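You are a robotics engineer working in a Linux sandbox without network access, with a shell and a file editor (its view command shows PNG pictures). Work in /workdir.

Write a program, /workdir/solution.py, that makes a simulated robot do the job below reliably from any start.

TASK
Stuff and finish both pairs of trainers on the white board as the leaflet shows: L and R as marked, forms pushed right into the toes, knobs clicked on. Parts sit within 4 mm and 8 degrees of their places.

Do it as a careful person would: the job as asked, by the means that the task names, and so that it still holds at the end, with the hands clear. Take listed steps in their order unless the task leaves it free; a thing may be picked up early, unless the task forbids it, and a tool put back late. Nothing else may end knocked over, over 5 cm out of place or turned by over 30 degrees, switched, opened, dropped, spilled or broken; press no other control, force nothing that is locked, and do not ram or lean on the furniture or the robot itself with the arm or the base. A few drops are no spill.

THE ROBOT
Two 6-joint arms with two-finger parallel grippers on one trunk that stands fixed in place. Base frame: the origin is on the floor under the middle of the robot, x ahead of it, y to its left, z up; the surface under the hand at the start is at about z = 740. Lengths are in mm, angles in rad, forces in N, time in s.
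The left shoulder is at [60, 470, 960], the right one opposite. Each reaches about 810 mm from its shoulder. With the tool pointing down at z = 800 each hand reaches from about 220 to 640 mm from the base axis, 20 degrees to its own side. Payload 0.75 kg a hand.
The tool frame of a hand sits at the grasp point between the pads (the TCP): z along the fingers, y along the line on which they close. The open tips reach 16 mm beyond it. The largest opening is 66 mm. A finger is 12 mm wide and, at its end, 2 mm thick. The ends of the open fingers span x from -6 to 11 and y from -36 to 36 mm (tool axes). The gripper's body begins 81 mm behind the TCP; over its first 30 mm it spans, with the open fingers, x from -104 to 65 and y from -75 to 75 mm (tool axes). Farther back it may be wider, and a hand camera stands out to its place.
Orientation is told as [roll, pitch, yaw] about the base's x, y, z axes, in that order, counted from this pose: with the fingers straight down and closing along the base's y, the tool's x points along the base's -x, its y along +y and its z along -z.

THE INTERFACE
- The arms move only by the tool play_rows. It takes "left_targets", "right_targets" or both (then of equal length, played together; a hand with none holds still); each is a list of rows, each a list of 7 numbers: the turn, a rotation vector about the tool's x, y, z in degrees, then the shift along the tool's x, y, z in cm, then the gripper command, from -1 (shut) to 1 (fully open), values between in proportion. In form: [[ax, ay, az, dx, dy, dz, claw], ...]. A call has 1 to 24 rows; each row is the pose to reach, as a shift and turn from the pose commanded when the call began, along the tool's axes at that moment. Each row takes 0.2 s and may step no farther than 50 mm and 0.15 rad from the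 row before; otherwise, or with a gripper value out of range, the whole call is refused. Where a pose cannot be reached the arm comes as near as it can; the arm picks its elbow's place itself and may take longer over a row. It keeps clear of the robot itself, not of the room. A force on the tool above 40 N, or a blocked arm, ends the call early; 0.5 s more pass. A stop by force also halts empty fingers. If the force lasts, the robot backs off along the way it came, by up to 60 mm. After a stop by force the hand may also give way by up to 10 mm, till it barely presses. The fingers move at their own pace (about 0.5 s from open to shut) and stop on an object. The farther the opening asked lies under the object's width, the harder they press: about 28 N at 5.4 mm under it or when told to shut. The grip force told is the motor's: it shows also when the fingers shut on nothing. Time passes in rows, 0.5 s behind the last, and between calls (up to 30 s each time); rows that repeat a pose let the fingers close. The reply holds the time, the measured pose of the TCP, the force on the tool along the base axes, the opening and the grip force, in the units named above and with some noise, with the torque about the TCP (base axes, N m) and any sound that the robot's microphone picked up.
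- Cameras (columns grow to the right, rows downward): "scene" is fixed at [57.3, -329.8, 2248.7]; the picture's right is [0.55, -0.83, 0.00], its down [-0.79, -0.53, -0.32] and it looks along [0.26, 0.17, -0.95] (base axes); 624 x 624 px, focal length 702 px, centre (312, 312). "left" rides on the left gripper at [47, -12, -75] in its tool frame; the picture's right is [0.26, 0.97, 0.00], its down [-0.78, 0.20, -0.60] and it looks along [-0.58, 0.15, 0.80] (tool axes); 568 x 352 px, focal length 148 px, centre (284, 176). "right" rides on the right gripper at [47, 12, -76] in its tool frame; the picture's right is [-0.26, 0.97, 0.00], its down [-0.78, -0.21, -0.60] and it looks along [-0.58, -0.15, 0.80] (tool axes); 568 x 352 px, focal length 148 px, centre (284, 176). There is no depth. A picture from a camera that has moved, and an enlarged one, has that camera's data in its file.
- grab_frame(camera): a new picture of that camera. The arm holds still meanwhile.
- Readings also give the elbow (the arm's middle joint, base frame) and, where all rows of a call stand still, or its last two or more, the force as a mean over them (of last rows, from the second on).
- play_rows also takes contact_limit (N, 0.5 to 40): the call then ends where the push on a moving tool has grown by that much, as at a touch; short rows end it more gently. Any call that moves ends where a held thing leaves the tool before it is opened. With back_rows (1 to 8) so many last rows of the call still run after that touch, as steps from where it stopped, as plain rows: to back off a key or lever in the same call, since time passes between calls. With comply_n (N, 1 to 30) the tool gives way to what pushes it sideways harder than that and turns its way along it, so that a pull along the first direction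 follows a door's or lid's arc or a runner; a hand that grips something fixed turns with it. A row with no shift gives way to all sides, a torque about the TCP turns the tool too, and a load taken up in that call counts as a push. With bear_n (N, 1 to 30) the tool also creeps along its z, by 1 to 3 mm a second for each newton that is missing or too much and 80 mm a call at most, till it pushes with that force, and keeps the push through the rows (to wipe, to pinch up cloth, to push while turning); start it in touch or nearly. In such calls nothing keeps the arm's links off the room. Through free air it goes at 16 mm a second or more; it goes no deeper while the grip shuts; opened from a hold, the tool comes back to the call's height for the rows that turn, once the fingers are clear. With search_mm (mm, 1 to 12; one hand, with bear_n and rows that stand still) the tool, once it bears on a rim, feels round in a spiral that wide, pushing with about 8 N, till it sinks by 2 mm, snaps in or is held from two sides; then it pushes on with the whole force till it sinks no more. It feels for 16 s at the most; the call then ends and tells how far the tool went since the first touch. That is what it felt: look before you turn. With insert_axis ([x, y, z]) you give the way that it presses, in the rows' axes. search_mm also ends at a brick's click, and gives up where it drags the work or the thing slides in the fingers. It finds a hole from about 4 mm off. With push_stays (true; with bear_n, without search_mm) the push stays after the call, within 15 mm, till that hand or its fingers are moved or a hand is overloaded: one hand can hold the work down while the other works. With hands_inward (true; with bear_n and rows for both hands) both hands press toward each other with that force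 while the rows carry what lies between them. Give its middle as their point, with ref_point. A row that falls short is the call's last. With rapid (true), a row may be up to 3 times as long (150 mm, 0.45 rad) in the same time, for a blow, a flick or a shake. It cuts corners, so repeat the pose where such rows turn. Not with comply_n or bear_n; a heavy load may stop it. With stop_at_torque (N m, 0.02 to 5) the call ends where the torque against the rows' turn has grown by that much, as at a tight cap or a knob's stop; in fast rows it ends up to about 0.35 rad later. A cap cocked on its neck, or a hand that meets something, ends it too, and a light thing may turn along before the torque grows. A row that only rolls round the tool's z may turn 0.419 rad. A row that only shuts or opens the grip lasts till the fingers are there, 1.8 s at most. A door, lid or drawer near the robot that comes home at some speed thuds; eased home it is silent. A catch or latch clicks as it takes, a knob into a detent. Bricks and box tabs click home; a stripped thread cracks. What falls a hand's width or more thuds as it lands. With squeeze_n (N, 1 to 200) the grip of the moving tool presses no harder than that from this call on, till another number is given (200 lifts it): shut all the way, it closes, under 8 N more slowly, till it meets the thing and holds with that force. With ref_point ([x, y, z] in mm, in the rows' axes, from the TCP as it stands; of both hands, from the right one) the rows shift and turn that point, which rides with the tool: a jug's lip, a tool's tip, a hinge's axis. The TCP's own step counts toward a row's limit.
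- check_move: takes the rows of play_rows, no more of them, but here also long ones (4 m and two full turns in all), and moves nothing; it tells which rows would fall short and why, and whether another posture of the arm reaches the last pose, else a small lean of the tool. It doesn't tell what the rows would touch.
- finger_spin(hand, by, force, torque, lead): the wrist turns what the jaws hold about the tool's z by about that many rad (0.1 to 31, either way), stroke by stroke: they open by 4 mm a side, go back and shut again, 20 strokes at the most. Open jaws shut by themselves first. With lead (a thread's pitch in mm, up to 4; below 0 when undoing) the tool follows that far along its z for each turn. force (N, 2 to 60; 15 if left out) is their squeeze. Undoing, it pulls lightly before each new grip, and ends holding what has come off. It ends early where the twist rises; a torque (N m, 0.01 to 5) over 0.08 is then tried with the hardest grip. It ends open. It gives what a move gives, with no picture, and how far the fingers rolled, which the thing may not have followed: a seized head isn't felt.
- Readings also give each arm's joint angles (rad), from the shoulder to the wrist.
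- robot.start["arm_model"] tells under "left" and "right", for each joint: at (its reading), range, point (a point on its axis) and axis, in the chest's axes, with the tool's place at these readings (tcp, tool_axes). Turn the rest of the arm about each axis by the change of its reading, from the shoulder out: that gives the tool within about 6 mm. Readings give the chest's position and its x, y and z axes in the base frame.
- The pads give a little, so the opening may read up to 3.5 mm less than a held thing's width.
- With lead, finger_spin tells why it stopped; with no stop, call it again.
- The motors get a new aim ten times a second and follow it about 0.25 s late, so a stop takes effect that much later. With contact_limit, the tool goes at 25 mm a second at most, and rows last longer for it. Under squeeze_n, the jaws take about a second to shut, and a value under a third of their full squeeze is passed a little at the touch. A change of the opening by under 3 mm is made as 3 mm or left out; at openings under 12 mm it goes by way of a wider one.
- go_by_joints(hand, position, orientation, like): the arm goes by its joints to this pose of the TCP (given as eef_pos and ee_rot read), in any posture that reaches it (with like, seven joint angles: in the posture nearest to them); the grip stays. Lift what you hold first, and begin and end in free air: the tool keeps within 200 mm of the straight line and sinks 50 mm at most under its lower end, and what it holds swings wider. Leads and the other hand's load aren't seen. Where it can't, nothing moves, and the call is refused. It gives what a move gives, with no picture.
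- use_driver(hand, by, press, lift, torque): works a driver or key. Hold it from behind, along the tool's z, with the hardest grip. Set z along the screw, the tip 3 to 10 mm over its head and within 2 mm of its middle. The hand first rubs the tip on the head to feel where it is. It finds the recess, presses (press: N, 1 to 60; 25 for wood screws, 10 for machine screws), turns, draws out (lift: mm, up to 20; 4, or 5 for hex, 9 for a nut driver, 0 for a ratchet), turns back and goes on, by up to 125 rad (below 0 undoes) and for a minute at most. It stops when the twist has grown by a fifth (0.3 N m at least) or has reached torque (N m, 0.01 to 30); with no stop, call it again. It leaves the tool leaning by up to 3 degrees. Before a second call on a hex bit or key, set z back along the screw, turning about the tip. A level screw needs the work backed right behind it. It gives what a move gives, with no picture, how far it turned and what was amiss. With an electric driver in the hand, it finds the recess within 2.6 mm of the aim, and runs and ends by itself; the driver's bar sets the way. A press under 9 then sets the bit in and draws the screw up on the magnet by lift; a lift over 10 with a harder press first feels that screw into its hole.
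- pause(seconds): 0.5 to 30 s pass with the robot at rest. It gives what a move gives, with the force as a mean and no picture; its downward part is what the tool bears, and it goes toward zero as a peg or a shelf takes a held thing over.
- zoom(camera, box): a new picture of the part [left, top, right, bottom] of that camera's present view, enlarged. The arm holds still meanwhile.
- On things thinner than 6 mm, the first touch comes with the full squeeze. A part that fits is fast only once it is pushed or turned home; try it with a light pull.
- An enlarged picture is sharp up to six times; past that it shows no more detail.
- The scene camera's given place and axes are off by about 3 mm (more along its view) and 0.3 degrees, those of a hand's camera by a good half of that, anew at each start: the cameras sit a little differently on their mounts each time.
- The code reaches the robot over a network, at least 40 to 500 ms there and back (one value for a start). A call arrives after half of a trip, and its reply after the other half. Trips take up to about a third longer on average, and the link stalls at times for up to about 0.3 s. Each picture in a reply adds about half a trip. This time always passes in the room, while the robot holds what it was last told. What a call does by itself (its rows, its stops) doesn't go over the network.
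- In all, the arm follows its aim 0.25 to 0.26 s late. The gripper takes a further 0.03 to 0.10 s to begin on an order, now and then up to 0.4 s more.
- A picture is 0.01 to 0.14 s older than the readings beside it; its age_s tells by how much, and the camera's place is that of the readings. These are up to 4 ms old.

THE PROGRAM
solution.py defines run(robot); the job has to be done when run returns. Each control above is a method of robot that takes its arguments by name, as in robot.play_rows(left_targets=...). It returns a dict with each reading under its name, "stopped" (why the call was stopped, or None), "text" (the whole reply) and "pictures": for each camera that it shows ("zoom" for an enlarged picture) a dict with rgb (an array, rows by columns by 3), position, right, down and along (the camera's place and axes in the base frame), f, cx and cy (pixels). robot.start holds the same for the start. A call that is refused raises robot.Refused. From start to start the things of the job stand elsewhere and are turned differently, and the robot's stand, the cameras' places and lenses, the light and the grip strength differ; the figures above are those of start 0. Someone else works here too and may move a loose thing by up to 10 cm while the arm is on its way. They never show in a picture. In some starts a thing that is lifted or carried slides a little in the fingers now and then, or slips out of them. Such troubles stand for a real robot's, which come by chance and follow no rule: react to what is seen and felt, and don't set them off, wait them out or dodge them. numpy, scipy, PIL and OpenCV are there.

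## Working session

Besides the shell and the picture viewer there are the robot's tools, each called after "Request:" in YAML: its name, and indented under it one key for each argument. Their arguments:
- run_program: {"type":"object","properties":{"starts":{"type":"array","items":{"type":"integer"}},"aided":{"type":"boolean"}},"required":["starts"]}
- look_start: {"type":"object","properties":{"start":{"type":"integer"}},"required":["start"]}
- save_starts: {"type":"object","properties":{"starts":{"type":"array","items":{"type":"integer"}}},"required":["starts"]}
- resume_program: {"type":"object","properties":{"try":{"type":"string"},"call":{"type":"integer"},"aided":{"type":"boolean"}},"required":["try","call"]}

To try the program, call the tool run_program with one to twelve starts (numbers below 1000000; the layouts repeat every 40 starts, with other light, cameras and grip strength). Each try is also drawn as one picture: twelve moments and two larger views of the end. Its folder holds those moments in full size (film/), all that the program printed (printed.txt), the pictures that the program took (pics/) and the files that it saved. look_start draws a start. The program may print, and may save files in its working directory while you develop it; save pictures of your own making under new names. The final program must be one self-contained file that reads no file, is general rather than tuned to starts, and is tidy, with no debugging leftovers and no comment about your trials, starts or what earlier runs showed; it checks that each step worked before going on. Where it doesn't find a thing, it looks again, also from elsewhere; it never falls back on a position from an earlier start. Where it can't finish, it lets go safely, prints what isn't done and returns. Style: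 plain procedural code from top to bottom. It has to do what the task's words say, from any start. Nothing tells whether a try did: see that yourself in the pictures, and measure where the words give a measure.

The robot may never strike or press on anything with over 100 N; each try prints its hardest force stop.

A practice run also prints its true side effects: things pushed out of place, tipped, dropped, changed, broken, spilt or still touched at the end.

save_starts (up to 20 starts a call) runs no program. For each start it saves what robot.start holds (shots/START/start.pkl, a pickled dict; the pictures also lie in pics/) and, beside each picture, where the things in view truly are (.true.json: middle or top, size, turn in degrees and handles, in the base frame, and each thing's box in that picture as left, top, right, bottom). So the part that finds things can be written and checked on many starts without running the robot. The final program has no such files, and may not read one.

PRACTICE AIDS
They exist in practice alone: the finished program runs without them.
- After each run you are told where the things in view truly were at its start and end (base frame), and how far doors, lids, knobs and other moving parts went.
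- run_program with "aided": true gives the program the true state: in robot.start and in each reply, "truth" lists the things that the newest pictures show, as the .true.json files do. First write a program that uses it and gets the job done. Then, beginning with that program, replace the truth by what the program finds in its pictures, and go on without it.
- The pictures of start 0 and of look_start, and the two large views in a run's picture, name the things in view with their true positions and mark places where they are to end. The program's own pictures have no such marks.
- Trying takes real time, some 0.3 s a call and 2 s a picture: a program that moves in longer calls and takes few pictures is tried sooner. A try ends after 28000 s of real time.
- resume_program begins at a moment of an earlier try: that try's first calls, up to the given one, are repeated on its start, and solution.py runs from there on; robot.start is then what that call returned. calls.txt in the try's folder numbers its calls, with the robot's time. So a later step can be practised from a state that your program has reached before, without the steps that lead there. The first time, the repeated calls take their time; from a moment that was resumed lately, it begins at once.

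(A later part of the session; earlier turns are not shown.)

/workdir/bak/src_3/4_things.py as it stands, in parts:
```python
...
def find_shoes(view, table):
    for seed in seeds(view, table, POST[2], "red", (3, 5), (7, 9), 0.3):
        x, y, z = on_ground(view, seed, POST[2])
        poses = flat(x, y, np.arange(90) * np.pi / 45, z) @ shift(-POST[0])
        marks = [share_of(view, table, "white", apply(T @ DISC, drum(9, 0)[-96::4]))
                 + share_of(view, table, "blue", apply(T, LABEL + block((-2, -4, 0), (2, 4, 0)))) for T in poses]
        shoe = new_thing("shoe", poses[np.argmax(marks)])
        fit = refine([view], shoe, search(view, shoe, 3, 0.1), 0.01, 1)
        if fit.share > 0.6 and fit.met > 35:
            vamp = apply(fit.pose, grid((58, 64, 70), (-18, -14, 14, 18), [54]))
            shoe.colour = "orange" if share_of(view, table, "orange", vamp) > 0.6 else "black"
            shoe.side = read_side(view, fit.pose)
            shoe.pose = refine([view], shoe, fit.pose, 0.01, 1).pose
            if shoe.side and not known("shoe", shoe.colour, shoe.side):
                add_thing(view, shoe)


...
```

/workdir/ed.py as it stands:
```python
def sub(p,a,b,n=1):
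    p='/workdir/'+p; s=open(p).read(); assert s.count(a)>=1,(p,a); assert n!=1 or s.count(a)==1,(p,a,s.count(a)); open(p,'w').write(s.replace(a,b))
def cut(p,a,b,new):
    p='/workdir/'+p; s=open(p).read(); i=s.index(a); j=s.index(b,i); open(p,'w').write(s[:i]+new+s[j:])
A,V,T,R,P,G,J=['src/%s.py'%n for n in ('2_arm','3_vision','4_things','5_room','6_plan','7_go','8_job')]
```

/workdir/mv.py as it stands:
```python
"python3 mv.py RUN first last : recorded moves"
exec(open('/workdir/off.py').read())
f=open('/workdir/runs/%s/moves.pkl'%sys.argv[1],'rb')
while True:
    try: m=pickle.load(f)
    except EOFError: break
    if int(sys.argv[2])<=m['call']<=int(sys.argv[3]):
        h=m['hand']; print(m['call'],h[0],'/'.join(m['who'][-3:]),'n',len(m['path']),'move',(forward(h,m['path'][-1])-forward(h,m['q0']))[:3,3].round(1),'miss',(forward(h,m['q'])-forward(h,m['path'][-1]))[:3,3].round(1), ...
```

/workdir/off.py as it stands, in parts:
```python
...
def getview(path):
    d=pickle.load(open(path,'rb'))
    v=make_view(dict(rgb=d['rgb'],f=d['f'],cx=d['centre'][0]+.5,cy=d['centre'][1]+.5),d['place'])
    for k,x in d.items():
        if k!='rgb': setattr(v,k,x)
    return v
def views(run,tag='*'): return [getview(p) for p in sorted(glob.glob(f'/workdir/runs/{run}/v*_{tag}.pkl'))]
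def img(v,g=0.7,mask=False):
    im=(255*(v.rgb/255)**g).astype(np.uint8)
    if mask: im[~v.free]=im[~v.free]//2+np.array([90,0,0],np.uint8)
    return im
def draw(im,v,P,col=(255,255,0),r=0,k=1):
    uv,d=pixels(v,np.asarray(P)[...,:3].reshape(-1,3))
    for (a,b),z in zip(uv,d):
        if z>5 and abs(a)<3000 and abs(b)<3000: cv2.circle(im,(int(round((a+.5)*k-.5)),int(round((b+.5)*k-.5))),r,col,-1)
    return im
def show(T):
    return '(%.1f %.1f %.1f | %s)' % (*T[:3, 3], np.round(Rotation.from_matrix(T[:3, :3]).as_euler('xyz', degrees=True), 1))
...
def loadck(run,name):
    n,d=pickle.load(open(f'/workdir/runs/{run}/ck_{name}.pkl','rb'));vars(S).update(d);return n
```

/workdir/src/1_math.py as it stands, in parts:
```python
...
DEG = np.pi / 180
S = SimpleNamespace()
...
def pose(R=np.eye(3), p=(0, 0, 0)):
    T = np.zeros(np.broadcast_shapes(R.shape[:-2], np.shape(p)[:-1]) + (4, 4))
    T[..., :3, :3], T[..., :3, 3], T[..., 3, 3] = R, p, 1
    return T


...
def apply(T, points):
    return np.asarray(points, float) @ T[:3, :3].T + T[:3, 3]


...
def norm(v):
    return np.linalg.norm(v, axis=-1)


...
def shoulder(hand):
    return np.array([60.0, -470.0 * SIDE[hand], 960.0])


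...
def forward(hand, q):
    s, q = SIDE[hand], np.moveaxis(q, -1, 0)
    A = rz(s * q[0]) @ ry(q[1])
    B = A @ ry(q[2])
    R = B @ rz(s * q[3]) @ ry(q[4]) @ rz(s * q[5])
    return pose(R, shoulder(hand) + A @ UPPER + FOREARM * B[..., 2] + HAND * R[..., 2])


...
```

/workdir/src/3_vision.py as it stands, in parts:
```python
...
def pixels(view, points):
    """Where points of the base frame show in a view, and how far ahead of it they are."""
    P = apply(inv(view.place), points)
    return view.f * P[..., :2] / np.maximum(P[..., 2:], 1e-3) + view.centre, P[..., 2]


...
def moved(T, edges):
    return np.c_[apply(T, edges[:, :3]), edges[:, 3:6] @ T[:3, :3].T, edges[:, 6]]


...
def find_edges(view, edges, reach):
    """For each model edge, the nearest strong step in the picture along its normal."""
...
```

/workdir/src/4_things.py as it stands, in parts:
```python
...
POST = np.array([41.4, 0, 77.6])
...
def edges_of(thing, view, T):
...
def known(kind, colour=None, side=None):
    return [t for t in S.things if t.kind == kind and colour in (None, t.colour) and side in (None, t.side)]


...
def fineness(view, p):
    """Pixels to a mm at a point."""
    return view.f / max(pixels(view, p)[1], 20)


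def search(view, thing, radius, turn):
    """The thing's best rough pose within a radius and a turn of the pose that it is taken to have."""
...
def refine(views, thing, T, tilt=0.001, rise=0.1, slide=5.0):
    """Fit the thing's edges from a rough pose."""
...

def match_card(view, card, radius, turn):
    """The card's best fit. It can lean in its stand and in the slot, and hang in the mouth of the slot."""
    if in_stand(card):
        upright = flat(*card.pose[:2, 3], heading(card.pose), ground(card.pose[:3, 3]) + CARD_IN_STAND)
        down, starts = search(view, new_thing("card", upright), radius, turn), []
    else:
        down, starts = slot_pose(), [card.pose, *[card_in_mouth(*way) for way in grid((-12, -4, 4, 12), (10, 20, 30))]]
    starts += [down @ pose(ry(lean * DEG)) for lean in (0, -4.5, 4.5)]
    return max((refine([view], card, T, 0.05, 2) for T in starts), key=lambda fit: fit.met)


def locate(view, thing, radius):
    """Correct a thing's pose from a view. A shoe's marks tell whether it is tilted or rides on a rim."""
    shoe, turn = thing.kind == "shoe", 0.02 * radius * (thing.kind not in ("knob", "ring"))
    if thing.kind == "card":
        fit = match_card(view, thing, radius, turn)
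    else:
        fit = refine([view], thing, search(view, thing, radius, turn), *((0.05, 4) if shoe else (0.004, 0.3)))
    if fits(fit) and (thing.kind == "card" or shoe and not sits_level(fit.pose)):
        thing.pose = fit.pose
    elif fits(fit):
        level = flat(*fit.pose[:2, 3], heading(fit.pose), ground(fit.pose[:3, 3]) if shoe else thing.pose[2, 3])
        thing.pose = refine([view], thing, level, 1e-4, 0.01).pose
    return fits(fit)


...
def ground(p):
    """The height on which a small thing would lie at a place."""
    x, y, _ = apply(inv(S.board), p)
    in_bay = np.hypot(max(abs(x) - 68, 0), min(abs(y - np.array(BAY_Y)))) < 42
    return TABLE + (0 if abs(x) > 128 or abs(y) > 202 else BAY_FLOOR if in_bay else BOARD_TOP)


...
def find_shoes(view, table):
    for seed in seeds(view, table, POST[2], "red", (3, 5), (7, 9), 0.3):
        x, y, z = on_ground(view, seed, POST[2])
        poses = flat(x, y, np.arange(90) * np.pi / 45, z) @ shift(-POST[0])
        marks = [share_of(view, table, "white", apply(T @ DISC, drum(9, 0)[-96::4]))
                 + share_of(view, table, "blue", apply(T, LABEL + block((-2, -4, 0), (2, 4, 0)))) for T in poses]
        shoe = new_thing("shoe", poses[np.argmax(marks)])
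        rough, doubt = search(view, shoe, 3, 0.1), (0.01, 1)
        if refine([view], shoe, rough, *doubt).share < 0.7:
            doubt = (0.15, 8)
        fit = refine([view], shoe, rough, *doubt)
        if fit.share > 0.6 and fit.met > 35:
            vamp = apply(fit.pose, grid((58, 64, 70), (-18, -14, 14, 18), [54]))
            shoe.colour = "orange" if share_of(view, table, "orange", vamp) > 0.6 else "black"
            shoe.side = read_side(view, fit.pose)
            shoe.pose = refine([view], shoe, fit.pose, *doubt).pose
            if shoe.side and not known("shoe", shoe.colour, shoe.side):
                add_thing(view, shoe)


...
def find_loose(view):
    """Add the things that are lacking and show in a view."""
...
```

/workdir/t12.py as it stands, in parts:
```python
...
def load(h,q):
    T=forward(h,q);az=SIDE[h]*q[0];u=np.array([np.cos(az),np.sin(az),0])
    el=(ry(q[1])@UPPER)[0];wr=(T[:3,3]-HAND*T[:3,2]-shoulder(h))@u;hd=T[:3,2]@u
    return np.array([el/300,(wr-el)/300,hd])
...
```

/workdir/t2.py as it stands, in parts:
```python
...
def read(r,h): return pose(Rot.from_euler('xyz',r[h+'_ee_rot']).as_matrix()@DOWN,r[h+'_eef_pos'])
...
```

```bash
cd /workdir; python3 - <<'E'
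exec(open('/workdir/ed.py').read())
sub(T,'def match_card(view, card, radius, turn):','''def match_shoe(view, shoe, T, tilt, rise):
    """The shoe's best fit from a rough pose. One that fits badly may ride on a rim."""
    found = [refine([view], shoe, T, tilt, rise)]
    while 0.3 < found[-1].share and found[0].share < 0.7 and len(found) < 7:
        found.append(refine([view], shoe, found[-1].pose, 0.15, 8))
    return max(found, key=lambda fit: fit.met)


def match_card(view, card, radius, turn):''')
sub(T,'''    else:
        fit = refine([view], thing, search(view, thing, radius, turn), *((0.05, 4) if shoe else (0.004, 0.3)))
''','''    else:
        rough = search(view, thing, radius, turn)
        fit = match_shoe(view, thing, rough, 0.05, 4) if shoe else refine([view], thing, rough, 0.004, 0.3)
''')
cut(T,'        rough, doubt = search(view, shoe, 3, 0.1), (0.01, 1)','        if fit.share > 0.6 and fit.met > 35','''        fit = match_shoe(view, shoe, search(view, shoe, 3, 0.1), 0.01, 1)
''')
sub(T,"shoe.pose = refine([view], shoe, fit.pose, *doubt).pose","shoe.pose = refine([view], shoe, fit.pose, 0.01, 1).pose")
E
cat > t87.py <<'E'
exec(open('/workdir/off.py').read())
loadck('067_start53','13')
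v=getview('runs/067_start53/v0411_table.pkl')
S.things=[t for t in S.things if not(t.kind=='shoe' and t.colour=='black' and t.side=='R')]
v.free=v.rgb.any(2)
find_loose(v)
s=known('shoe','black','R')[0]; print(show(s.pose),apply(s.pose,[0,0,47])-[4.5,-4.3,0]); T0=s.pose
for v in views('067_start53','lookout')[:8]+[getview('runs/067_start53/v0401_sight_shoe.pkl')]:
    s.pose=T0; ok=locate(v,s,7) or locate(v,s,18); f=refine([v],s,s.pose); print(v.call,ok,f.met,f.shown,show(s.pose),apply(s.pose,[0,0,47])-[4.5,-4.3,0])
E
python3 t87.py
```

```text
(591.0 162.2 750.8 | [ 10.3  -5.2 -26. ]) [579.01 160.8  796.87]
414 True 38 57 (591.7 159.9 755.9 | [  9.4  -6.  -26.4]) [579.46 159.42 801.97]
416 True 20 36 (596.2 156.6 750.7 | [  9.5  -5.  -25.8]) [584.7  155.72 796.91]
418 False 2 2 (591.0 162.2 750.8 | [ 10.3  -5.2 -26. ]) [579.01 160.8  796.87]
422 False 0 0 (591.0 162.2 750.8 | [ 10.3  -5.2 -26. ]) [579.01 160.8  796.87]
425 False 0 0 (591.0 162.2 750.8 | [ 10.3  -5.2 -26. ]) [579.01 160.8  796.87]
427 False 0 0 (591.0 162.2 750.8 | [ 10.3  -5.2 -26. ]) [579.01 160.8  796.87]
429 False 0 0 (591.0 162.2 750.8 | [ 10.3  -5.2 -26. ]) [579.01 160.8  796.87]
431 False 0 0 (591.0 162.2 750.8 | [ 10.3  -5.2 -26. ]) [579.01 160.8  796.87]
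401 True 34 40 (584.2 156.8 757.6 | [  6.6  -4.4 -25.1]) [574.14 157.79 804.12]
```

```bash
cd /workdir; grep -n "Trouble\|While" runs/066_start*/log.txt runs/067_start*/log.txt | grep -v "067_start53" | cut -c1-170; grep -B4 -A8 "Trouble" runs/066_start43/log.txt | cut -c1-190 | head -60
```

```text
runs/066_start42/log.txt:10:[48] Trouble: the black L shoe is not where it was
runs/066_start43/log.txt:56:[206] Trouble: the orange R shoe is not where it was
runs/066_start43/log.txt:314:[821] Trouble: the black R shoe is not where it was
runs/066_start43/log.txt:319:[835] Trouble: the black R shoe is not where it was
runs/066_start43/log.txt:324:[849] Trouble: the black R shoe is not where it was
runs/066_start45/log.txt:43:[143] Trouble: the orange R shoe is not where it was
runs/066_start45/log.txt:227:[583] Trouble: the right arm was stopped: stopped in row 4 (right hand): the held thing left the tool; the commanded pose is now the measured
runs/066_start46/log.txt:287:[860] Trouble: something keeps the hand from the black R shoe
runs/066_start52/log.txt:251:[693] While pressing, the left arm was stopped: stopped in row 12 (left hand): the force on the tool passed its limit at 40 N (the readings a
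runs/066_start52/log.txt:252:[695] Trouble: the knob does not click on the black L shoe
runs/066_start52/log.txt:263:[732] Trouble: a pose is out of the left arm's reach
runs/066_start54/log.txt:10:[55] Trouble: the right arm was stopped: stopped in row 4 (right hand): the held thing left the tool; the commanded pose is now the measured o
runs/066_start54/log.txt:69:[241] Trouble: the form is not where it was
runs/066_start54/log.txt:170:[469] Trouble: the right arm was stopped: stopped in row 5 (right hand): the held thing left the tool; the commanded pose is now the measured
runs/066_start56/log.txt:337:[920] Trouble: the card is not where it was
runs/066_start58/log.txt:60:[239] Trouble: the orange R shoe is not where it was
runs/066_start58/log.txt:85:[304] Trouble: the form is not where it was
runs/067_start41/log.txt:29:[97] Trouble: the fingers miss the orange L shoe
runs/067_start46/log.txt:169:[396] Trouble: the form does not move in the black R shoe
runs/067_start46/log.txt:222:[506] Trouble: the form does not move in the black R shoe
runs/067_start46/log.txt:275:[616] Trouble: the form does not move in the black R shoe
runs/067_start46/log.txt:328:[726] Trouble: the form does not move in the black R shoe
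runs/067_start46/log.txt:381:[836] Trouble: the form does not move in the black R shoe
runs/067_start54/log.txt:181:[487] Trouble: the form does not move in the black R shoe
runs/067_start54/log.txt:234:[598] Trouble: the form does not move in the black R shoe
runs/067_start54/log.txt:287:[709] Trouble: the form does not move in the black R shoe
runs/067_start54/log.txt:340:[820] Trouble: the form does not move in the black R shoe
runs/067_start54/log.txt:393:[931] Trouble: the form does not move in the black R shoe
runs/067_start56/log.txt:178:[475] Trouble: the form does not move in the black R shoe
runs/067_start56/log.txt:231:[585] Trouble: the form does not move in the black R shoe
runs/067_start56/log.txt:284:[695] Trouble: the form does not move in the black R shoe
runs/067_start56/log.txt:337:[805] Trouble: the form does not move in the black R shoe
runs/067_start56/log.txt:390:[915] Trouble: the form does not move in the black R shoe
runs/067_start57/log.txt:191:[458] Trouble: the form is not where it was
[204] CHECKPOINT 05 call 204 clock 327.3
[204] STEP 5 seat_shoe (3,) cpu 11
[204]  leg orange R shoe cost 3.6 right 55 to (3.3 -150.0 8.0 @0.0) 
[206]   sight orange R shoe False 7/144 (88.2 -479.5 0.0 @-168.9) moved [0. 0.] truth-me [-15.2  58.   -0. ] yaw -0.3 tilt 0/0
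[206] Trouble: the orange R shoe is not where it was
[206] RECOVER
[216] survey True (-588.2 32.5 -740.0 @-0.2)  off [1.37 4.09 0.  ]
[216]  leg orange R shoe cost 3.3 right 55 to (3.3 -150.0 8.0 @0.0) 
[218]   sight orange R shoe True 123/144 (75.4 -420.2 -0.0 @-168.6) moved [-0.  -0.4] truth-me [-2.1 -1.   0. ] yaw -0.7 tilt 0/0
[226]   held width 18.6 q [ 0.3   0.95  0.71  0.53  1.22 -1.17] truth-me [ 0.3 -0.2 -0.7] yaw -0.6 tilt 0/0
[232]   let go dp [ 0.  -0.6  0.2] dr [ 0.1  0.2 -0.7] 18.6
[234]  leg orange R shoe cost 3.1 right 4 to (3.3 -150.0 8.0 @0.0) 
[236]   sight orange R shoe True 112/137 (2.5 -150.3 8.0 @-0.8) moved [-0.8 -0.3] truth-me [-1.1  0.4  0. ] yaw -0.4 tilt 0/0
--
[803]   sight black R shoe True 52/85 (2.6 50.0 10.3 @0.4) moved [-0.7 -0. ] truth-me [ 1.8 -0.  -2.3] yaw -0.6 tilt 0/1
[817]   let go dp [0.8 0.3 1.1] dr [ 0.4 -0.4 -0.4] 25.4
[819]  leg black R shoe cost 5.1 left 229 to (3.3 50.0 8.0 @0.0) 
[821]   sight black R shoe False 43/86 (3.3 50.0 8.0 @0.0) moved [0. 0.] truth-me [ 1.9 -0.9  0. ] yaw -0.2 tilt 0/0
[821] Trouble: the black R shoe is not where it was
[821] RECOVER
[832] survey True (-588.2 32.5 -740.0 @-0.2)  off [1.37 4.09 0.  ]
[832]  leg black R shoe cost 5.1 left 229 to (3.3 50.0 8.0 @0.0) 
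[835]   sight black R shoe False 40/83 (3.3 50.0 8.0 @0.0) moved [0. 0.] truth-me [ 1.9 -0.9  0. ] yaw -0.2 tilt 0/0
[835] Trouble: the black R shoe is not where it was
[835] RECOVER
[846] survey True (-588.2 32.5 -740.0 @-0.2)  off [1.37 4.09 0.  ]
[846]  leg black R shoe cost 5.1 left 229 to (3.3 50.0 8.0 @0.0) 
[849]   sight black R shoe False 41/81 (3.3 50.0 8.0 @0.0) moved [0. 0.] truth-me [ 1.9 -0.9  0. ] yaw -0.2 tilt 0/0
[849] Trouble: the black R shoe is not where it was
[849] RECOVER
[860] survey True (-588.2 32.5 -740.0 @-0.2)  off [1.37 4.09 0.  ]
[860]  leg black R shoe cost 5.1 left 229 to (3.3 50.0 8.0 @0.0) 
[863]   sight black R shoe True 41/83 (5.4 49.6 8.0 @0.2) moved [ 2.1 -0.3] truth-me [-0.2 -0.5 -0. ] yaw -0.4 tilt 0/0
[875]   let go dp [ 0.8 -0.1  0.2] dr [ 0.3 -0.1 -0.2] 25.4
[877]  leg black R shoe cost 5.1 left 229 to (3.3 50.0 8.0 @0.0) 
[879]   sight black R shoe True 46/82 (3.5 51.0 8.0 @-0.9) moved [0.2 1. ] truth-me [-0.3 -0.9 -0. ] yaw -0.3 tilt 0/0
[879] CHECKPOINT 30 call 879 clock 1332.9
```

```bash
cd /workdir; cat > t88.py <<'E'
exec(open('/workdir/off.py').read())
import sys
ims=[]
for name in sys.argv[1:]:
    v=getview(glob.glob('runs/%s*'%name)[0]); s=v.thing; S.board=v.board
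    f=refine([v],s,search(v,s,7,0.14),0.05,4); E=moved(f.pose,edges_of(s,v,f.pose))
    uv,n,w,vis=find_edges(v,E,4); now=pixels(v,E[:,:3])[0]; miss=np.sum((uv-now)*n,1)
    im=cv2.resize(img(v,0.6,True),None,fx=2,fy=2)
    ok=(w>0)&(abs(miss)<2.4)
    draw(im,v,E[ok],(0,255,0),2,2); draw(im,v,E[~ok&vis],(255,0,0),2,2); print(f.met,f.shown,fineness(v,apply(f.pose,POST)))
    ims.append(im)
cv2.imwrite('w/a.png',np.vstack(ims)[...,::-1])
E
python3 t88.py 066_start43/v0821 066_start43/v0803; grep -h "sight.*shoe" runs/066_*/log.txt | awk '{split($7,a,"/"); k=$3" "int(a[1]/a[2]*10); c[k]++} END{for(k in c) print k,c[k]}' | sort
```

```text
47 86 3.4646455782192156
41 85 3.4729423228067855
black 0 1
black 4 6
black 5 16
black 6 38
black 7 109
black 8 229
black 9 90
orange 0 2
orange 1 1
orange 4 2
orange 5 11
orange 6 23
orange 7 96
orange 8 243
orange 9 109
```

View /workdir/w/a.png

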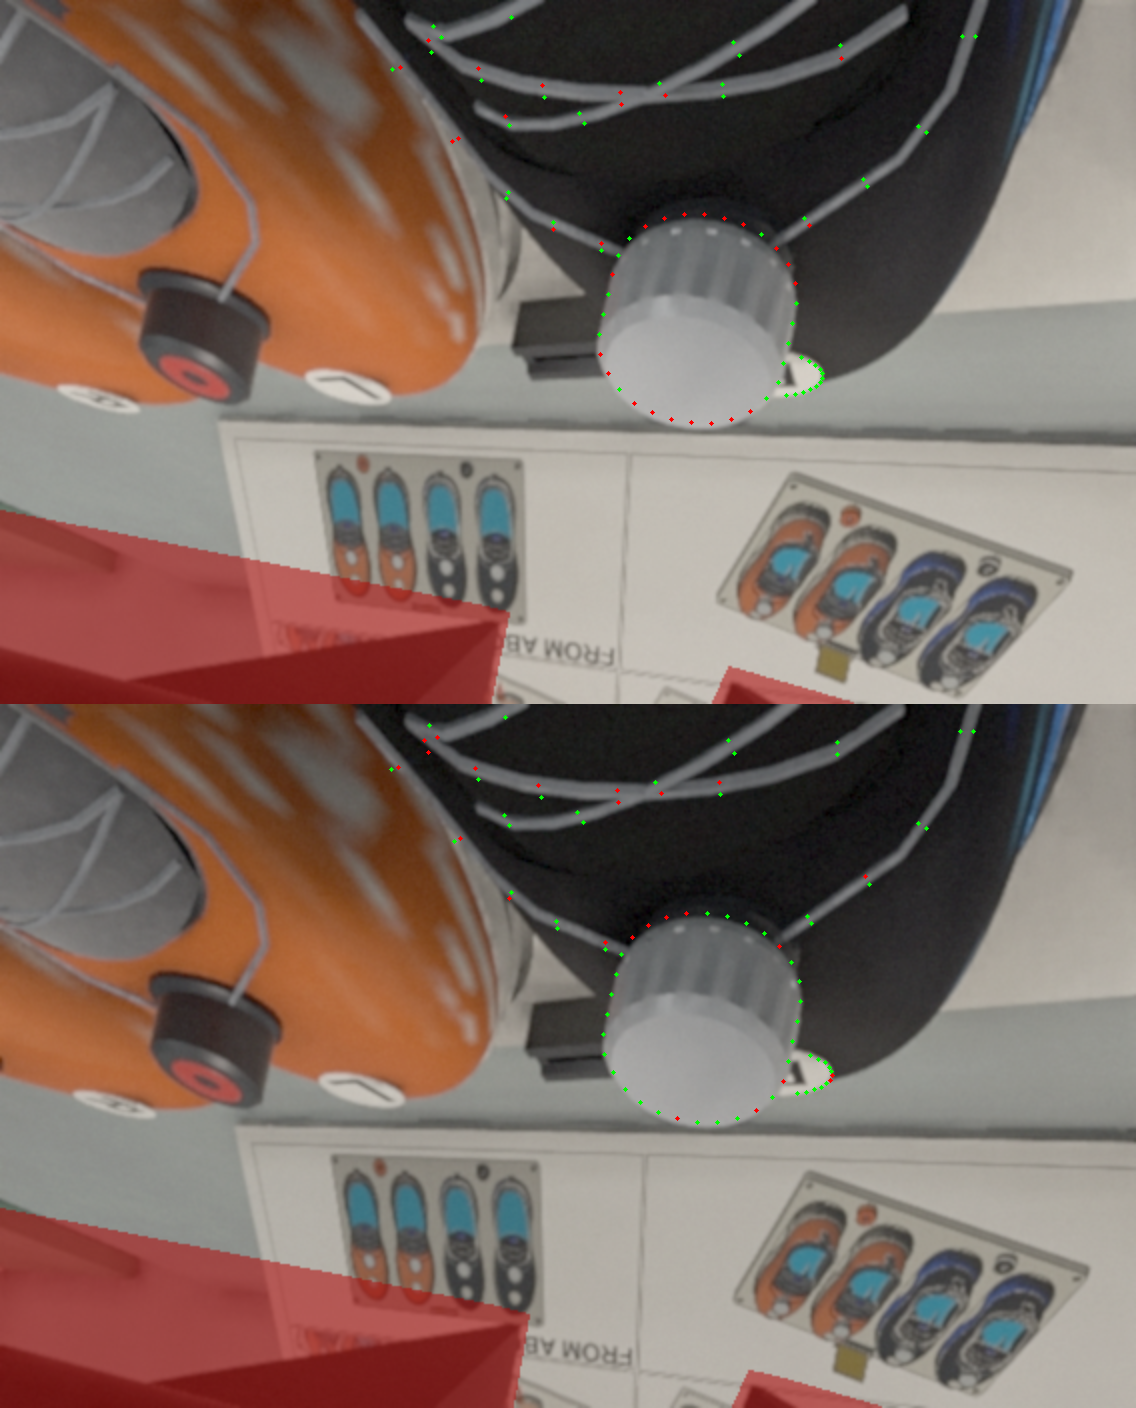

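```bash
cd /workdir; cat > t89.py <<'E'
exec(open('/workdir/off.py').read())
vs=[]
for p in sorted(glob.glob('runs/066_start4[1356]/v0[789]*_sight_shoe.pkl')+glob.glob('runs/066_start5[0246]/v0[789]*_sight_shoe.pkl')):
    v=getview(p)
    if v.thing.knob: vs.append(v)
print(len(vs))
for z in (67.5,68,68.5,69,69.5):
    KNOB_ON=z; r=[]
    for v in vs:
        S.board=v.board; f=refine([v],v.thing,v.thing.pose,0.05,4); r.append((f.share,f.pose[2,3]-748,np.arccos(f.pose[2,2])/DEG))
    r=np.array(r); print(z,r.mean(0),r.std(0),np.sort(r[:,0])[:6])
E
python3 t89.py
```

```text
60
67.5 [0.67 0.85 1.12] [0.09 1.06 1.1 ] [0.43 0.46 0.48 0.48 0.49 0.51]
68 [0.73 1.15 1.26] [0.09 1.03 1.09] [0.47 0.48 0.49 0.52 0.54 0.6 ]
68.5 [0.79 1.1  1.14] [0.07 1.   1.12] [0.6  0.62 0.63 0.65 0.71 0.71]
69 [0.83 0.61 0.94] [0.06 0.99 1.14] [0.66 0.67 0.67 0.71 0.71 0.72]
69.5 [ 0.82 -0.02  0.8 ] [0.07 1.02 1.16] [0.6  0.65 0.66 0.67 0.73 0.74]
```

```bash
cd /workdir; cat > t89.py <<'E'
exec(open('/workdir/off.py').read())
KNOB_ON=69.2
R={True:[],False:[]}
for p in sorted(glob.glob('runs/066_start*/v*_sight_shoe.pkl'))[::2]:
    v=getview(p); s=v.thing; S.board=v.board
    t=min([t for t in v.truth if t['name'].endswith('trainer')],key=lambda t:norm(np.array(t['centre'])-s.pose[:3,3]-[0,0,47]),default=None)
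    if t is None or norm(np.array(t['centre'])-s.pose[:3,3]-[0,0,47])>15: continue
    s.pose=v.before; f=match_shoe(v,s,search(v,s,7,0.14),0.05,4)
    R[s.knob].append((f.share,f.pose[2,3]-ground(f.pose[:3,3]),np.arccos(f.pose[2,2])/DEG,t['tilt'],t['centre'][2]-47-ground(f.pose[:3,3]),f.shown,int(p[14:16]),v.call))
for k,r in R.items():
    r=np.array(r); print(k,len(r),np.sort(r[:,0])[:6])
    print(r[(abs(r[:,1])>2)|(r[:,2]>1.4)|(r[:,3]>0)])
E
python3 t89.py
```

```text
True 48 [0.71 0.71 0.75 0.75 0.75 0.76]
[[  0.79   2.69   4.07   4.     3.   113.    43.   908.  ]
 [  0.75   2.68   3.61   4.     3.   119.    45.   783.  ]]
False 437 [0.7  0.7  0.71 0.71 0.71 0.72]
[[  0.91   0.47   0.98   1.     1.    74.    41.   197.  ]
 [  0.92   0.17   0.62   1.     1.   114.    41.   211.  ]
 [  0.87  -0.26   1.23   1.     1.   114.    41.   307.  ]
 [  0.91   0.99   0.32   1.     1.    78.    41.   409.  ]
 [  0.86  -0.11   1.52   0.     0.   114.    41.   423.  ]
 [  0.94   0.92   1.18   1.     1.    78.    41.   495.  ]
 [  0.85   0.52   0.46   1.     1.   114.    41.   509.  ]
 [  0.85   8.51   0.75   0.     8.   144.    42.    82.  ]
 [  0.89   8.02   0.7    0.     8.   144.    43.   107.  ]
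 [  0.82  -0.     1.48   0.     0.   114.    43.   455.  ]
 [  0.93   0.57   1.3    1.     1.    74.    45.   223.  ]
 [  0.87   0.63   0.54   1.     1.   114.    45.   237.  ]
 [  0.89  -0.01   1.45   0.     0.   114.    45.   320.  ]
 [  0.88   1.77   2.1    2.     2.   145.    45.   598.  ]
 [  0.84   5.46   5.66   6.     4.   128.    45.   634.  ]
 [  0.88  -0.35   1.45   0.     0.   114.    46.   472.  ]
 [  0.75  -0.36   1.55   0.     0.   114.    46.   592.  ]
 [  0.88   0.58   0.54   1.     1.   114.    46.   701.  ]
 [  0.88   0.85   1.21   1.     1.    72.    50.   209.  ]
 [  0.89   0.34   0.57   1.     1.   114.    50.   223.  ]
 [  0.85  -0.03   1.49   0.     0.   114.    52.   291.  ]
 [  0.86   3.51   3.34   4.     3.   114.    52.   723.  ]
 [  0.84   8.17   0.85   0.     8.   142.    53.    73.  ]
 [  0.91   0.72   0.73   1.     1.    80.    53.   207.  ]
 [  0.81   0.44   0.52   1.     1.   114.    53.   221.  ]
 [  0.77  -0.4    1.58   0.     0.   114.    53.   441.  ]
 [  0.81   3.94   5.37   6.     4.   146.    53.   462.  ]
 [  0.84   7.66   0.77   0.     8.   126.    56.    70.  ]
 [  0.94  -0.03   1.23   1.     1.   109.    57.   234.  ]
 [  0.93  -0.32   0.27   1.     1.   107.    57.   247.  ]
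 [  0.86  -0.11   1.03   1.     1.   146.    57.   254.  ]
 [  0.77  -0.27   1.48   0.     0.   114.    57.   468.  ]
 [  0.82   0.23   1.72   0.     0.   114.    57.   489.  ]
 [  0.88   2.65   5.47   6.     4.   136.    57.   655.  ]
 [  0.86  -0.18   1.11   1.     1.   107.    58.   371.  ]
 [  0.85  -0.42   0.61   1.     1.   109.    58.   384.  ]
 [  0.85  -0.67   1.19   1.     1.   125.    58.   391.  ]
 [  0.93  -0.6    1.07   1.     1.   132.    58.   730.  ]
 [  0.84  -0.32   1.03   1.     1.   137.    58.   737.  ]]
```

```bash
cd /workdir; sed -n 278,296p runs/066_start46/log.txt | cut -c1-200; echo; sed -n 244,280p runs/066_start52/log.txt | cut -c1-200; python3 mv.py 066_start52 688 696;  python3 mv.py 066_start52 724 733
```

```text
[808]   let go dp [-0.1  0.1  0.1] dr [0.2 0.1 0.2] 26.0
[810]  leg black R shoe cost 3.5 left 217 to (3.3 50.0 8.0 @0.0) 
[812]   sight black R shoe True 88/116 (1.5 52.3 10.1 @0.2) moved [-1.8  2.3] truth-me [ 0.5 -0.3 -2. ] yaw -0.3 tilt 0/1
[825]   let go dp [ 0.4 -0.   2.7] dr [-0.1 -0.6  0.1] 26.0
[827]  leg black R shoe cost 3.5 left 217 to (3.3 50.0 8.0 @0.0) 
[829]   sight black R shoe True 87/110 (2.6 49.9 10.1 @0.6) moved [-0.7 -0.1] truth-me [ 1.3 -0.8 -2.1] yaw -0.7 tilt 0/1
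[848]   let go dp [ 0.4 -0.7  1.9] dr [-0.3 -0.1  0.1] 26.0
[850]  leg black R shoe cost 3.5 left 217 to (3.3 50.0 8.0 @0.0) 
[852]   sight black R shoe True 90/109 (2.0 50.1 9.9 @0.5) moved [-1.3  0.1] truth-me [ 1.9 -1.  -1.9] yaw -0.6 tilt 0/1
[860] Trouble: something keeps the hand from the black R shoe
[860] RECOVER left dp [-2.6  1.5 -4.3] dr [0.2 0.3 0.2]
[871] survey True (-588.1 -9.0 -740.0 @-0.1)  off [ 1.39 -4.9   0.  ]
[871]  leg black R shoe cost 3.5 left 227 to (3.3 50.0 8.0 @0.0) 
[874]   sight black R shoe True 70/94 (3.4 47.9 8.0 @0.6) moved [ 1.5 -2.2] truth-me [ 1.1 -0.1  0. ] yaw -0.7 tilt 0/0
[890]   let go dp [-0.7 -0.9 -0.1] dr [ 0.1  0.2 -0.1] 26.0
[892]  leg black R shoe cost 3.5 left 217 to (3.3 50.0 8.0 @0.0) 
[894]   sight black R shoe True 82/107 (0.7 52.2 9.8 @-1.6) moved [-2.6  2.2] truth-me [ 1.2 -0.2 -1.8] yaw -0.6 tilt 0/1
[915]   let go dp [0.5 0.9 1.5] dr [-0.3 -0.3 -0.1] 26.0
[917]  leg black R shoe cost 3.5 left 217 to (3.3 50.0 8.0 @0.0) 

[669] STEP 26 click_knob (0,) cpu 31
[669]  leg knob cost 3.1 left 24 to (42.7 149.9 76.0 @-105.6) 
[674]   sight knob True 76/88 (-173.4 220.2 0.0 @-0.4) moved [0.2 0.5] truth-me [ 0.8 -0.2  0.2] tilt 0/0
[681]   held width 25.7 q [ 0.31  0.92  0.8   0.38  1.19 -1.11] truth-me [ 0.7 -0.1 -0.7] tilt 0/0
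[682]   sight black L shoe True 97/128 (1.7 149.2 8.0 @-0.3) moved [ 0.3 -1.1] truth-me [ 0.2 -1.5 -0. ] yaw -0.1 tilt 0/0
[688]   seek aside [0. 0.] lag -0.4
[689]   in width 25.7 q [ 0.31  0.95  0.84  0.39  1.11 -1.12] truth-me [ 0.5 -0.5  0.6] tilt 0/0
[693] While pressing, the left arm was stopped: stopped in row 12 (left hand): the force on the tool passed its limit at 40 N (the readings are from after the stop); the commanded pose is now the meas
[695] Trouble: the knob does not click on the black L shoe
[695] RECOVER
[701]   let go dp [ 0.3 -0.2  0.7] dr [-0.3 -0.2  0.5] 25.7
[713] survey True (-585.3 -58.0 -740.0 @-0.4)  off [-2.44 -3.85  0.  ]
[713]  leg knob cost 3.1 left 24 to (43.1 148.9 76.0 @-105.3) 
[715]   sight knob True 74/88 (-173.2 220.5 0.0 @-0.4) moved [0.1 0.3] truth-me [ 0.7 -0.5  0.2] tilt 0/0
[722]   held width 25.5 q [ 0.31  0.94  0.77  0.38  1.21 -1.1 ] truth-me [ 0.7 -0.6 -0.6] tilt 1/0
[723]   sight black L shoe True 91/114 (6.4 152.8 11.5 @-3.3) moved [4.7 3.7] truth-me [-0.2 -1.3 -0.4] yaw -0.2 tilt 4/3
[728]   seek aside [0. 0.] lag -1.4
[729]   in width 25.7 q [ 0.3   1.12  0.5   0.4   1.35 -1.11] truth-me [-0.3 -0.1  0.6] tilt 4/3
[731]   let go dp [ 4.6 -2.1 11.2] dr [-0.5 -1.7  0.1] 25.5
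[732] Trouble: a pose is out of the left arm's reach
[732] RECOVER
[743] survey True (-585.3 -58.0 -740.0 @-0.4)  off [-2.44 -3.85  0.  ]
[744]   AFTER shoe (11.9 148.6 8.0 @-1.4) tilt 0 form [47.  -0.9 35. ] yaw -4 tilt 0
[744] CHECKPOINT 27 call 744 clock 1188.0
[744] STEP 27 seat_shoe (0,) cpu 38
[744]  leg black L shoe cost 3.1 left 4 to (3.3 150.0 8.0 @-0.0) 
[746]   sight black L shoe True 106/131 (10.7 151.5 8.0 @-1.1) moved [ 4.3 -1.3] truth-me [ 1.3 -2.9  0. ] yaw -0.3 tilt 0/0
[759]   let go dp [ 0.7 -0.7 -0.4] dr [ 0.2  0.1 -0.5] 25.7
[761]  leg black L shoe cost 3.1 left 4 to (3.3 150.0 8.0 @-0.0) 
[763]   sight black L shoe True 102/127 (4.2 149.4 8.0 @-0.1) moved [ 0.9 -0.6] truth-me [ 1.7 -2.7 -0. ] yaw -0.4 tilt 0/0
[763] CHECKPOINT 28 call 763 clock 1216.0
[763] STEP 28 click_knob (1,) cpu 39
[763]  leg knob cost 3.5 left 5 to (44.4 50.5 76.0 @-44.4) 
[765]   sight knob True 79/88 (-146.1 39.9 0.0 @-0.4) moved [0.8 0.2] truth-me [-0.9 -0.1  0.2] tilt 0/0
[772]   held width 26.0 q [ 0.52  0.94  0.81  0.17  0.88 -0.33] truth-me [-1.3 -1.  -0.3] tilt 1/0
[773]   sight black R shoe True 110/143 (3.5 50.1 8.0 @0.6) moved [0.5 0. ] truth-me [-0.3 -0.4  0. ] yaw -1.0 tilt 0/0
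[779]   seek aside [0. 0.] lag -0.6
689 l click_knob/press/glide n 6 move [ -0.3  -1.  -21.7] miss [ 5.4  0.3 21. ] q [ 0.31  0.95  0.86  0.41  1.08 -1.14] [8.7, -0.5, 18.2] 25.7
690 l click_knob/press/glide n 8 move [ -5.4  -0.3 -29. ] miss [ 8.3 -1.1 28.1] q [ 0.31  0.96  0.84  0.41  1.07 -1.14] [-18.7, 9.4, 18.9] 25.7
691 l click_knob/press/glide n 10 move [ -8.3   1.1 -36.1] miss [ 8.3 -1.5 35.2] q [ 0.31  0.96  0.86  0.41  1.05 -1.15] [-17.4, 7.6, 23.9] 25.7
693 l click_knob/press/glide n 1 move [-0.  0.  1.] miss [ 2.9 -2.4 17.1] q [ 0.31  0.93  0.85  0.42  1.04 -1.15] [9.2, -2.6, -5.3] 25.7
694 l persist/click_knob/glide n 4 move [-15.9   4.4  12.2] miss [ 2.4 -3.6 18.3] q [ 0.32  0.9   0.79  0.38  1.19 -1.1 ] [-3.1, 2.4, -7.9] 25.7
695 l put_back/reach/travel n 19 move [-219.8   70.   -70.5] miss [ 4.2 -4.9  9.9] q [ 0.69  0.33  2.06 -0.67  0.65  1.74] [2.9, -2.9, 5.6] 25.7
724 l seek/settle/glide n 1 move [-1.  -2.4  2.7] miss [ 1.1 -0.4 -2.5] q [ 0.3   1.13  0.45  0.39  1.4  -1.09] [1.3, 0.3, -4.7] 25.5
725 l seek/settle/glide n 1 move [-1.6  0.6  3.8] miss [ 0.6 -0.4 -2.3] q [ 0.3   1.12  0.47  0.39  1.39 -1.09] [31.4, -9.8, -2.8] 25.5
726 l seek/settle/glide n 1 move [-0.7  0.5  2.8] miss [ 0.6  0.4 -2.3] q [ 0.3   1.11  0.48  0.39  1.39 -1.09] [32.7, -10.4, -2.6] 25.5
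727 l seek/press/glide n 5 move [  0.1  -0.7 -14.7] miss [ 1.2 -0.2  0.1] q [ 0.3   1.12  0.5   0.4   1.35 -1.11] [24.9, -8.1, 10.0] 25.7
729 l click_knob/press/glide n 6 move [ -1.2   0.1 -20.7] miss [ 2.3 -0.6 19.3] q [ 0.29  1.11  0.55  0.41  1.31 -1.12] [-8.9, 4.3, 19.1] 25.7
730 l click_knob/press/glide n 1 move [-0.  0.  1.] miss [ 2.2 -1.4 12.1] q [ 0.3   1.1   0.51  0.4   1.33 -1.11] [12.3, -3.1, -3.4] 25.5
732 l clear_hands/park/travel n 25 move [-512.4  508.5  173.2] miss [-1.5  1.3 -0.4] q [-1.3  -0.31  2.03 -0.    1.43 -0.01] [3.8, 10.7, 3.4] 35.6
```

```bash
cd /workdir; cat mv.py; cat > t90.py <<'E'
import pickle,glob,sys,numpy as np
exec(open('/workdir/off.py').read())
def moves(d):
    f=open(d+'/moves.pkl','rb')
    while True:
        try: yield pickle.load(f)
        except EOFError: return
for d in sorted(glob.glob('runs/%s_*'%sys.argv[1])):
    row=[]; 
    for m in moves(d):
        if 'click_knob' in m['who'] and 'press' in m['who'] and 'seek' not in m['who']:
            h=m['hand']; A,B=forward(h,m['path'][-1]),forward(h,m['q']); e=(B-A)[:3,3]
            if len(m['path'])>1:
                r=(B[:3,3]-shoulder(h))[:2]; r/=norm(r)
                row.append('%.0f,%.0f,%.0f'%(e[:2]@r,np.cross(r,e[:2]),e[2])); q=m['q']; z=B[:3,2]
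            elif row: print(d[-2:],h[0],'q2 %.2f lean %.0f,%.0f'%(q[2],np.arcsin(z[:2]@r)/DEG,np.arcsin(np.cross(r,z[:2]))/DEG),'|',' '.join(row)); row=[]
E
python3 t90.py 066 | paste - - | column -t -s$'\t'
```

```text
"python3 mv.py RUN first last : recorded moves"
exec(open('/workdir/off.py').read())
f=open('/workdir/runs/%s/moves.pkl'%sys.argv[1],'rb')
while True:
    try: m=pickle.load(f)
    except EOFError: break
    if int(sys.argv[2])<=m['call']<=int(sys.argv[3]):
        h=m['hand']; print(m['call'],h[0],'/'.join(m['who'][-3:]),'n',len(m['path']),'move',(forward(h,m['path'][-1])-forward(h,m['q0']))[:3,3].round(1),'miss',(forward(h,m['q'])-forward(h,m['path'][-1]))[:3,3].round(1),'q',m['q'],m.get('F',''),m.get('w',''))bash: column: command not found
/workdir/t90.py:15: DeprecationWarning: Arrays of 2-dimensional vectors are deprecated. Use arrays of 3-dimensional vectors instead. (deprecated in NumPy 2.0)
  row.append('%.0f,%.0f,%.0f'%(e[:2]@r,np.cross(r,e[:2]),e[2])); q=m['q']; z=B[:3,2]
/workdir/t90.py:16: DeprecationWarning: Arrays of 2-dimensional vectors are deprecated. Use arrays of 3-dimensional vectors instead. (deprecated in NumPy 2.0)
  elif row: print(d[-2:],h[0],'q2 %.2f lean %.0f,%.0f'%(q[2],np.arcsin(z[:2]@r)/DEG,np.arcsin(np.cross(r,z[:2]))/DEG),'|',' '.join(row)); row=[]
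```

```bash
cd /workdir; python3 -W ignore t90.py 066 | paste - - 
```

```text
41 l q2 0.89 lean -3,-10 | 4,3,21	41 l q2 0.74 lean 13,1 | 5,4,21
41 r q2 1.04 lean 9,-11 | 5,-4,20	41 r q2 0.83 lean -16,-17 | 5,-2,21
42 l q2 1.10 lean 1,-12 | 4,2,16	42 l q2 1.01 lean 14,7 | 5,4,20
42 l q2 0.86 lean 27,-6 | 5,3,20	42 r q2 0.82 lean 12,-0 | 4,-4,20
43 l q2 0.83 lean 32,2 | 6,3,22 8,3,28	43 l q2 0.66 lean 48,-3 | 5,3,22 9,5,30 10,6,37
43 r q2 0.86 lean 38,-0 | 5,-3,21 9,-6,28	43 r q2 0.92 lean 23,-8 | 5,-3,20
45 l q2 0.99 lean 10,8 | 6,3,20	45 l q2 0.95 lean 22,12 | 6,3,19
45 l q2 0.86 lean 39,-3 | 4,3,21 7,5,28	45 r q2 0.98 lean 30,12 | 5,-3,21 9,-4,28
46 l q2 0.83 lean 24,-6 | 5,4,20	46 l q2 0.85 lean 42,-6 | 6,4,21 8,5,28
46 r q2 0.80 lean 47,6 | 6,-4,21 7,-3,29	46 r q2 0.94 lean 32,0 | 7,-3,21 9,-4,28
50 l q2 1.41 lean 9,10 | 8,2,20	50 l q2 1.07 lean 8,12 | 5,3,20
50 l q2 0.87 lean 18,18 | 5,4,21	50 r q2 0.97 lean 27,-5 | 5,-4,22 7,-4,29
52 l q2 0.86 lean 19,-18 | 5,3,21 8,2,28 8,2,35	52 l q2 0.55 lean 13,-21 | 2,0,19
52 l q2 0.87 lean 33,-6 | 5,3,21 7,4,28	52 l q2 0.76 lean 50,-4 | 6,4,21 7,5,28
52 r q2 0.87 lean 39,-3 | 5,-3,21 7,-4,28	53 l q2 1.14 lean 10,11 | 6,2,20
53 l q2 0.86 lean 12,-4 | 6,2,20	53 l q2 0.75 lean 26,-2 | 6,4,19
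53 r q2 0.76 lean 32,2 | 6,-4,21 8,-5,29	54 l q2 0.77 lean 20,-9 | 5,3,20
54 l q2 0.87 lean 42,-7 | 5,3,21 8,5,28	54 r q2 0.83 lean 48,-5 | 6,-3,22 8,-4,29 10,-3,38
54 r q2 0.91 lean 31,-6 | 6,-3,21 8,-4,28	56 l q2 0.91 lean 27,-7 | 7,3,21 9,3,28
56 l q2 0.72 lean 39,3 | 6,3,21 9,4,28	56 r q2 0.83 lean 48,-6 | 6,-2,22 8,-3,30 10,-4,36
56 r q2 0.92 lean 31,-7 | 5,-3,20 7,-4,28	57 l q2 1.11 lean 13,-1 | 5,3,19
57 l q2 0.89 lean 21,13 | 6,3,20	57 l q2 0.78 lean 37,-3 | 5,4,21 7,4,28
57 r q2 0.88 lean 25,-4 | 5,-3,21 7,-3,28	58 l q2 0.85 lean 32,-5 | 5,4,21
58 l q2 0.70 lean 50,-4 | 5,3,21 7,3,29 10,4,37	58 r q2 0.84 lean 37,-3 | 6,-3,21 7,-4,28
58 r q2 0.87 lean 23,-11 | 7,-4,20	
```

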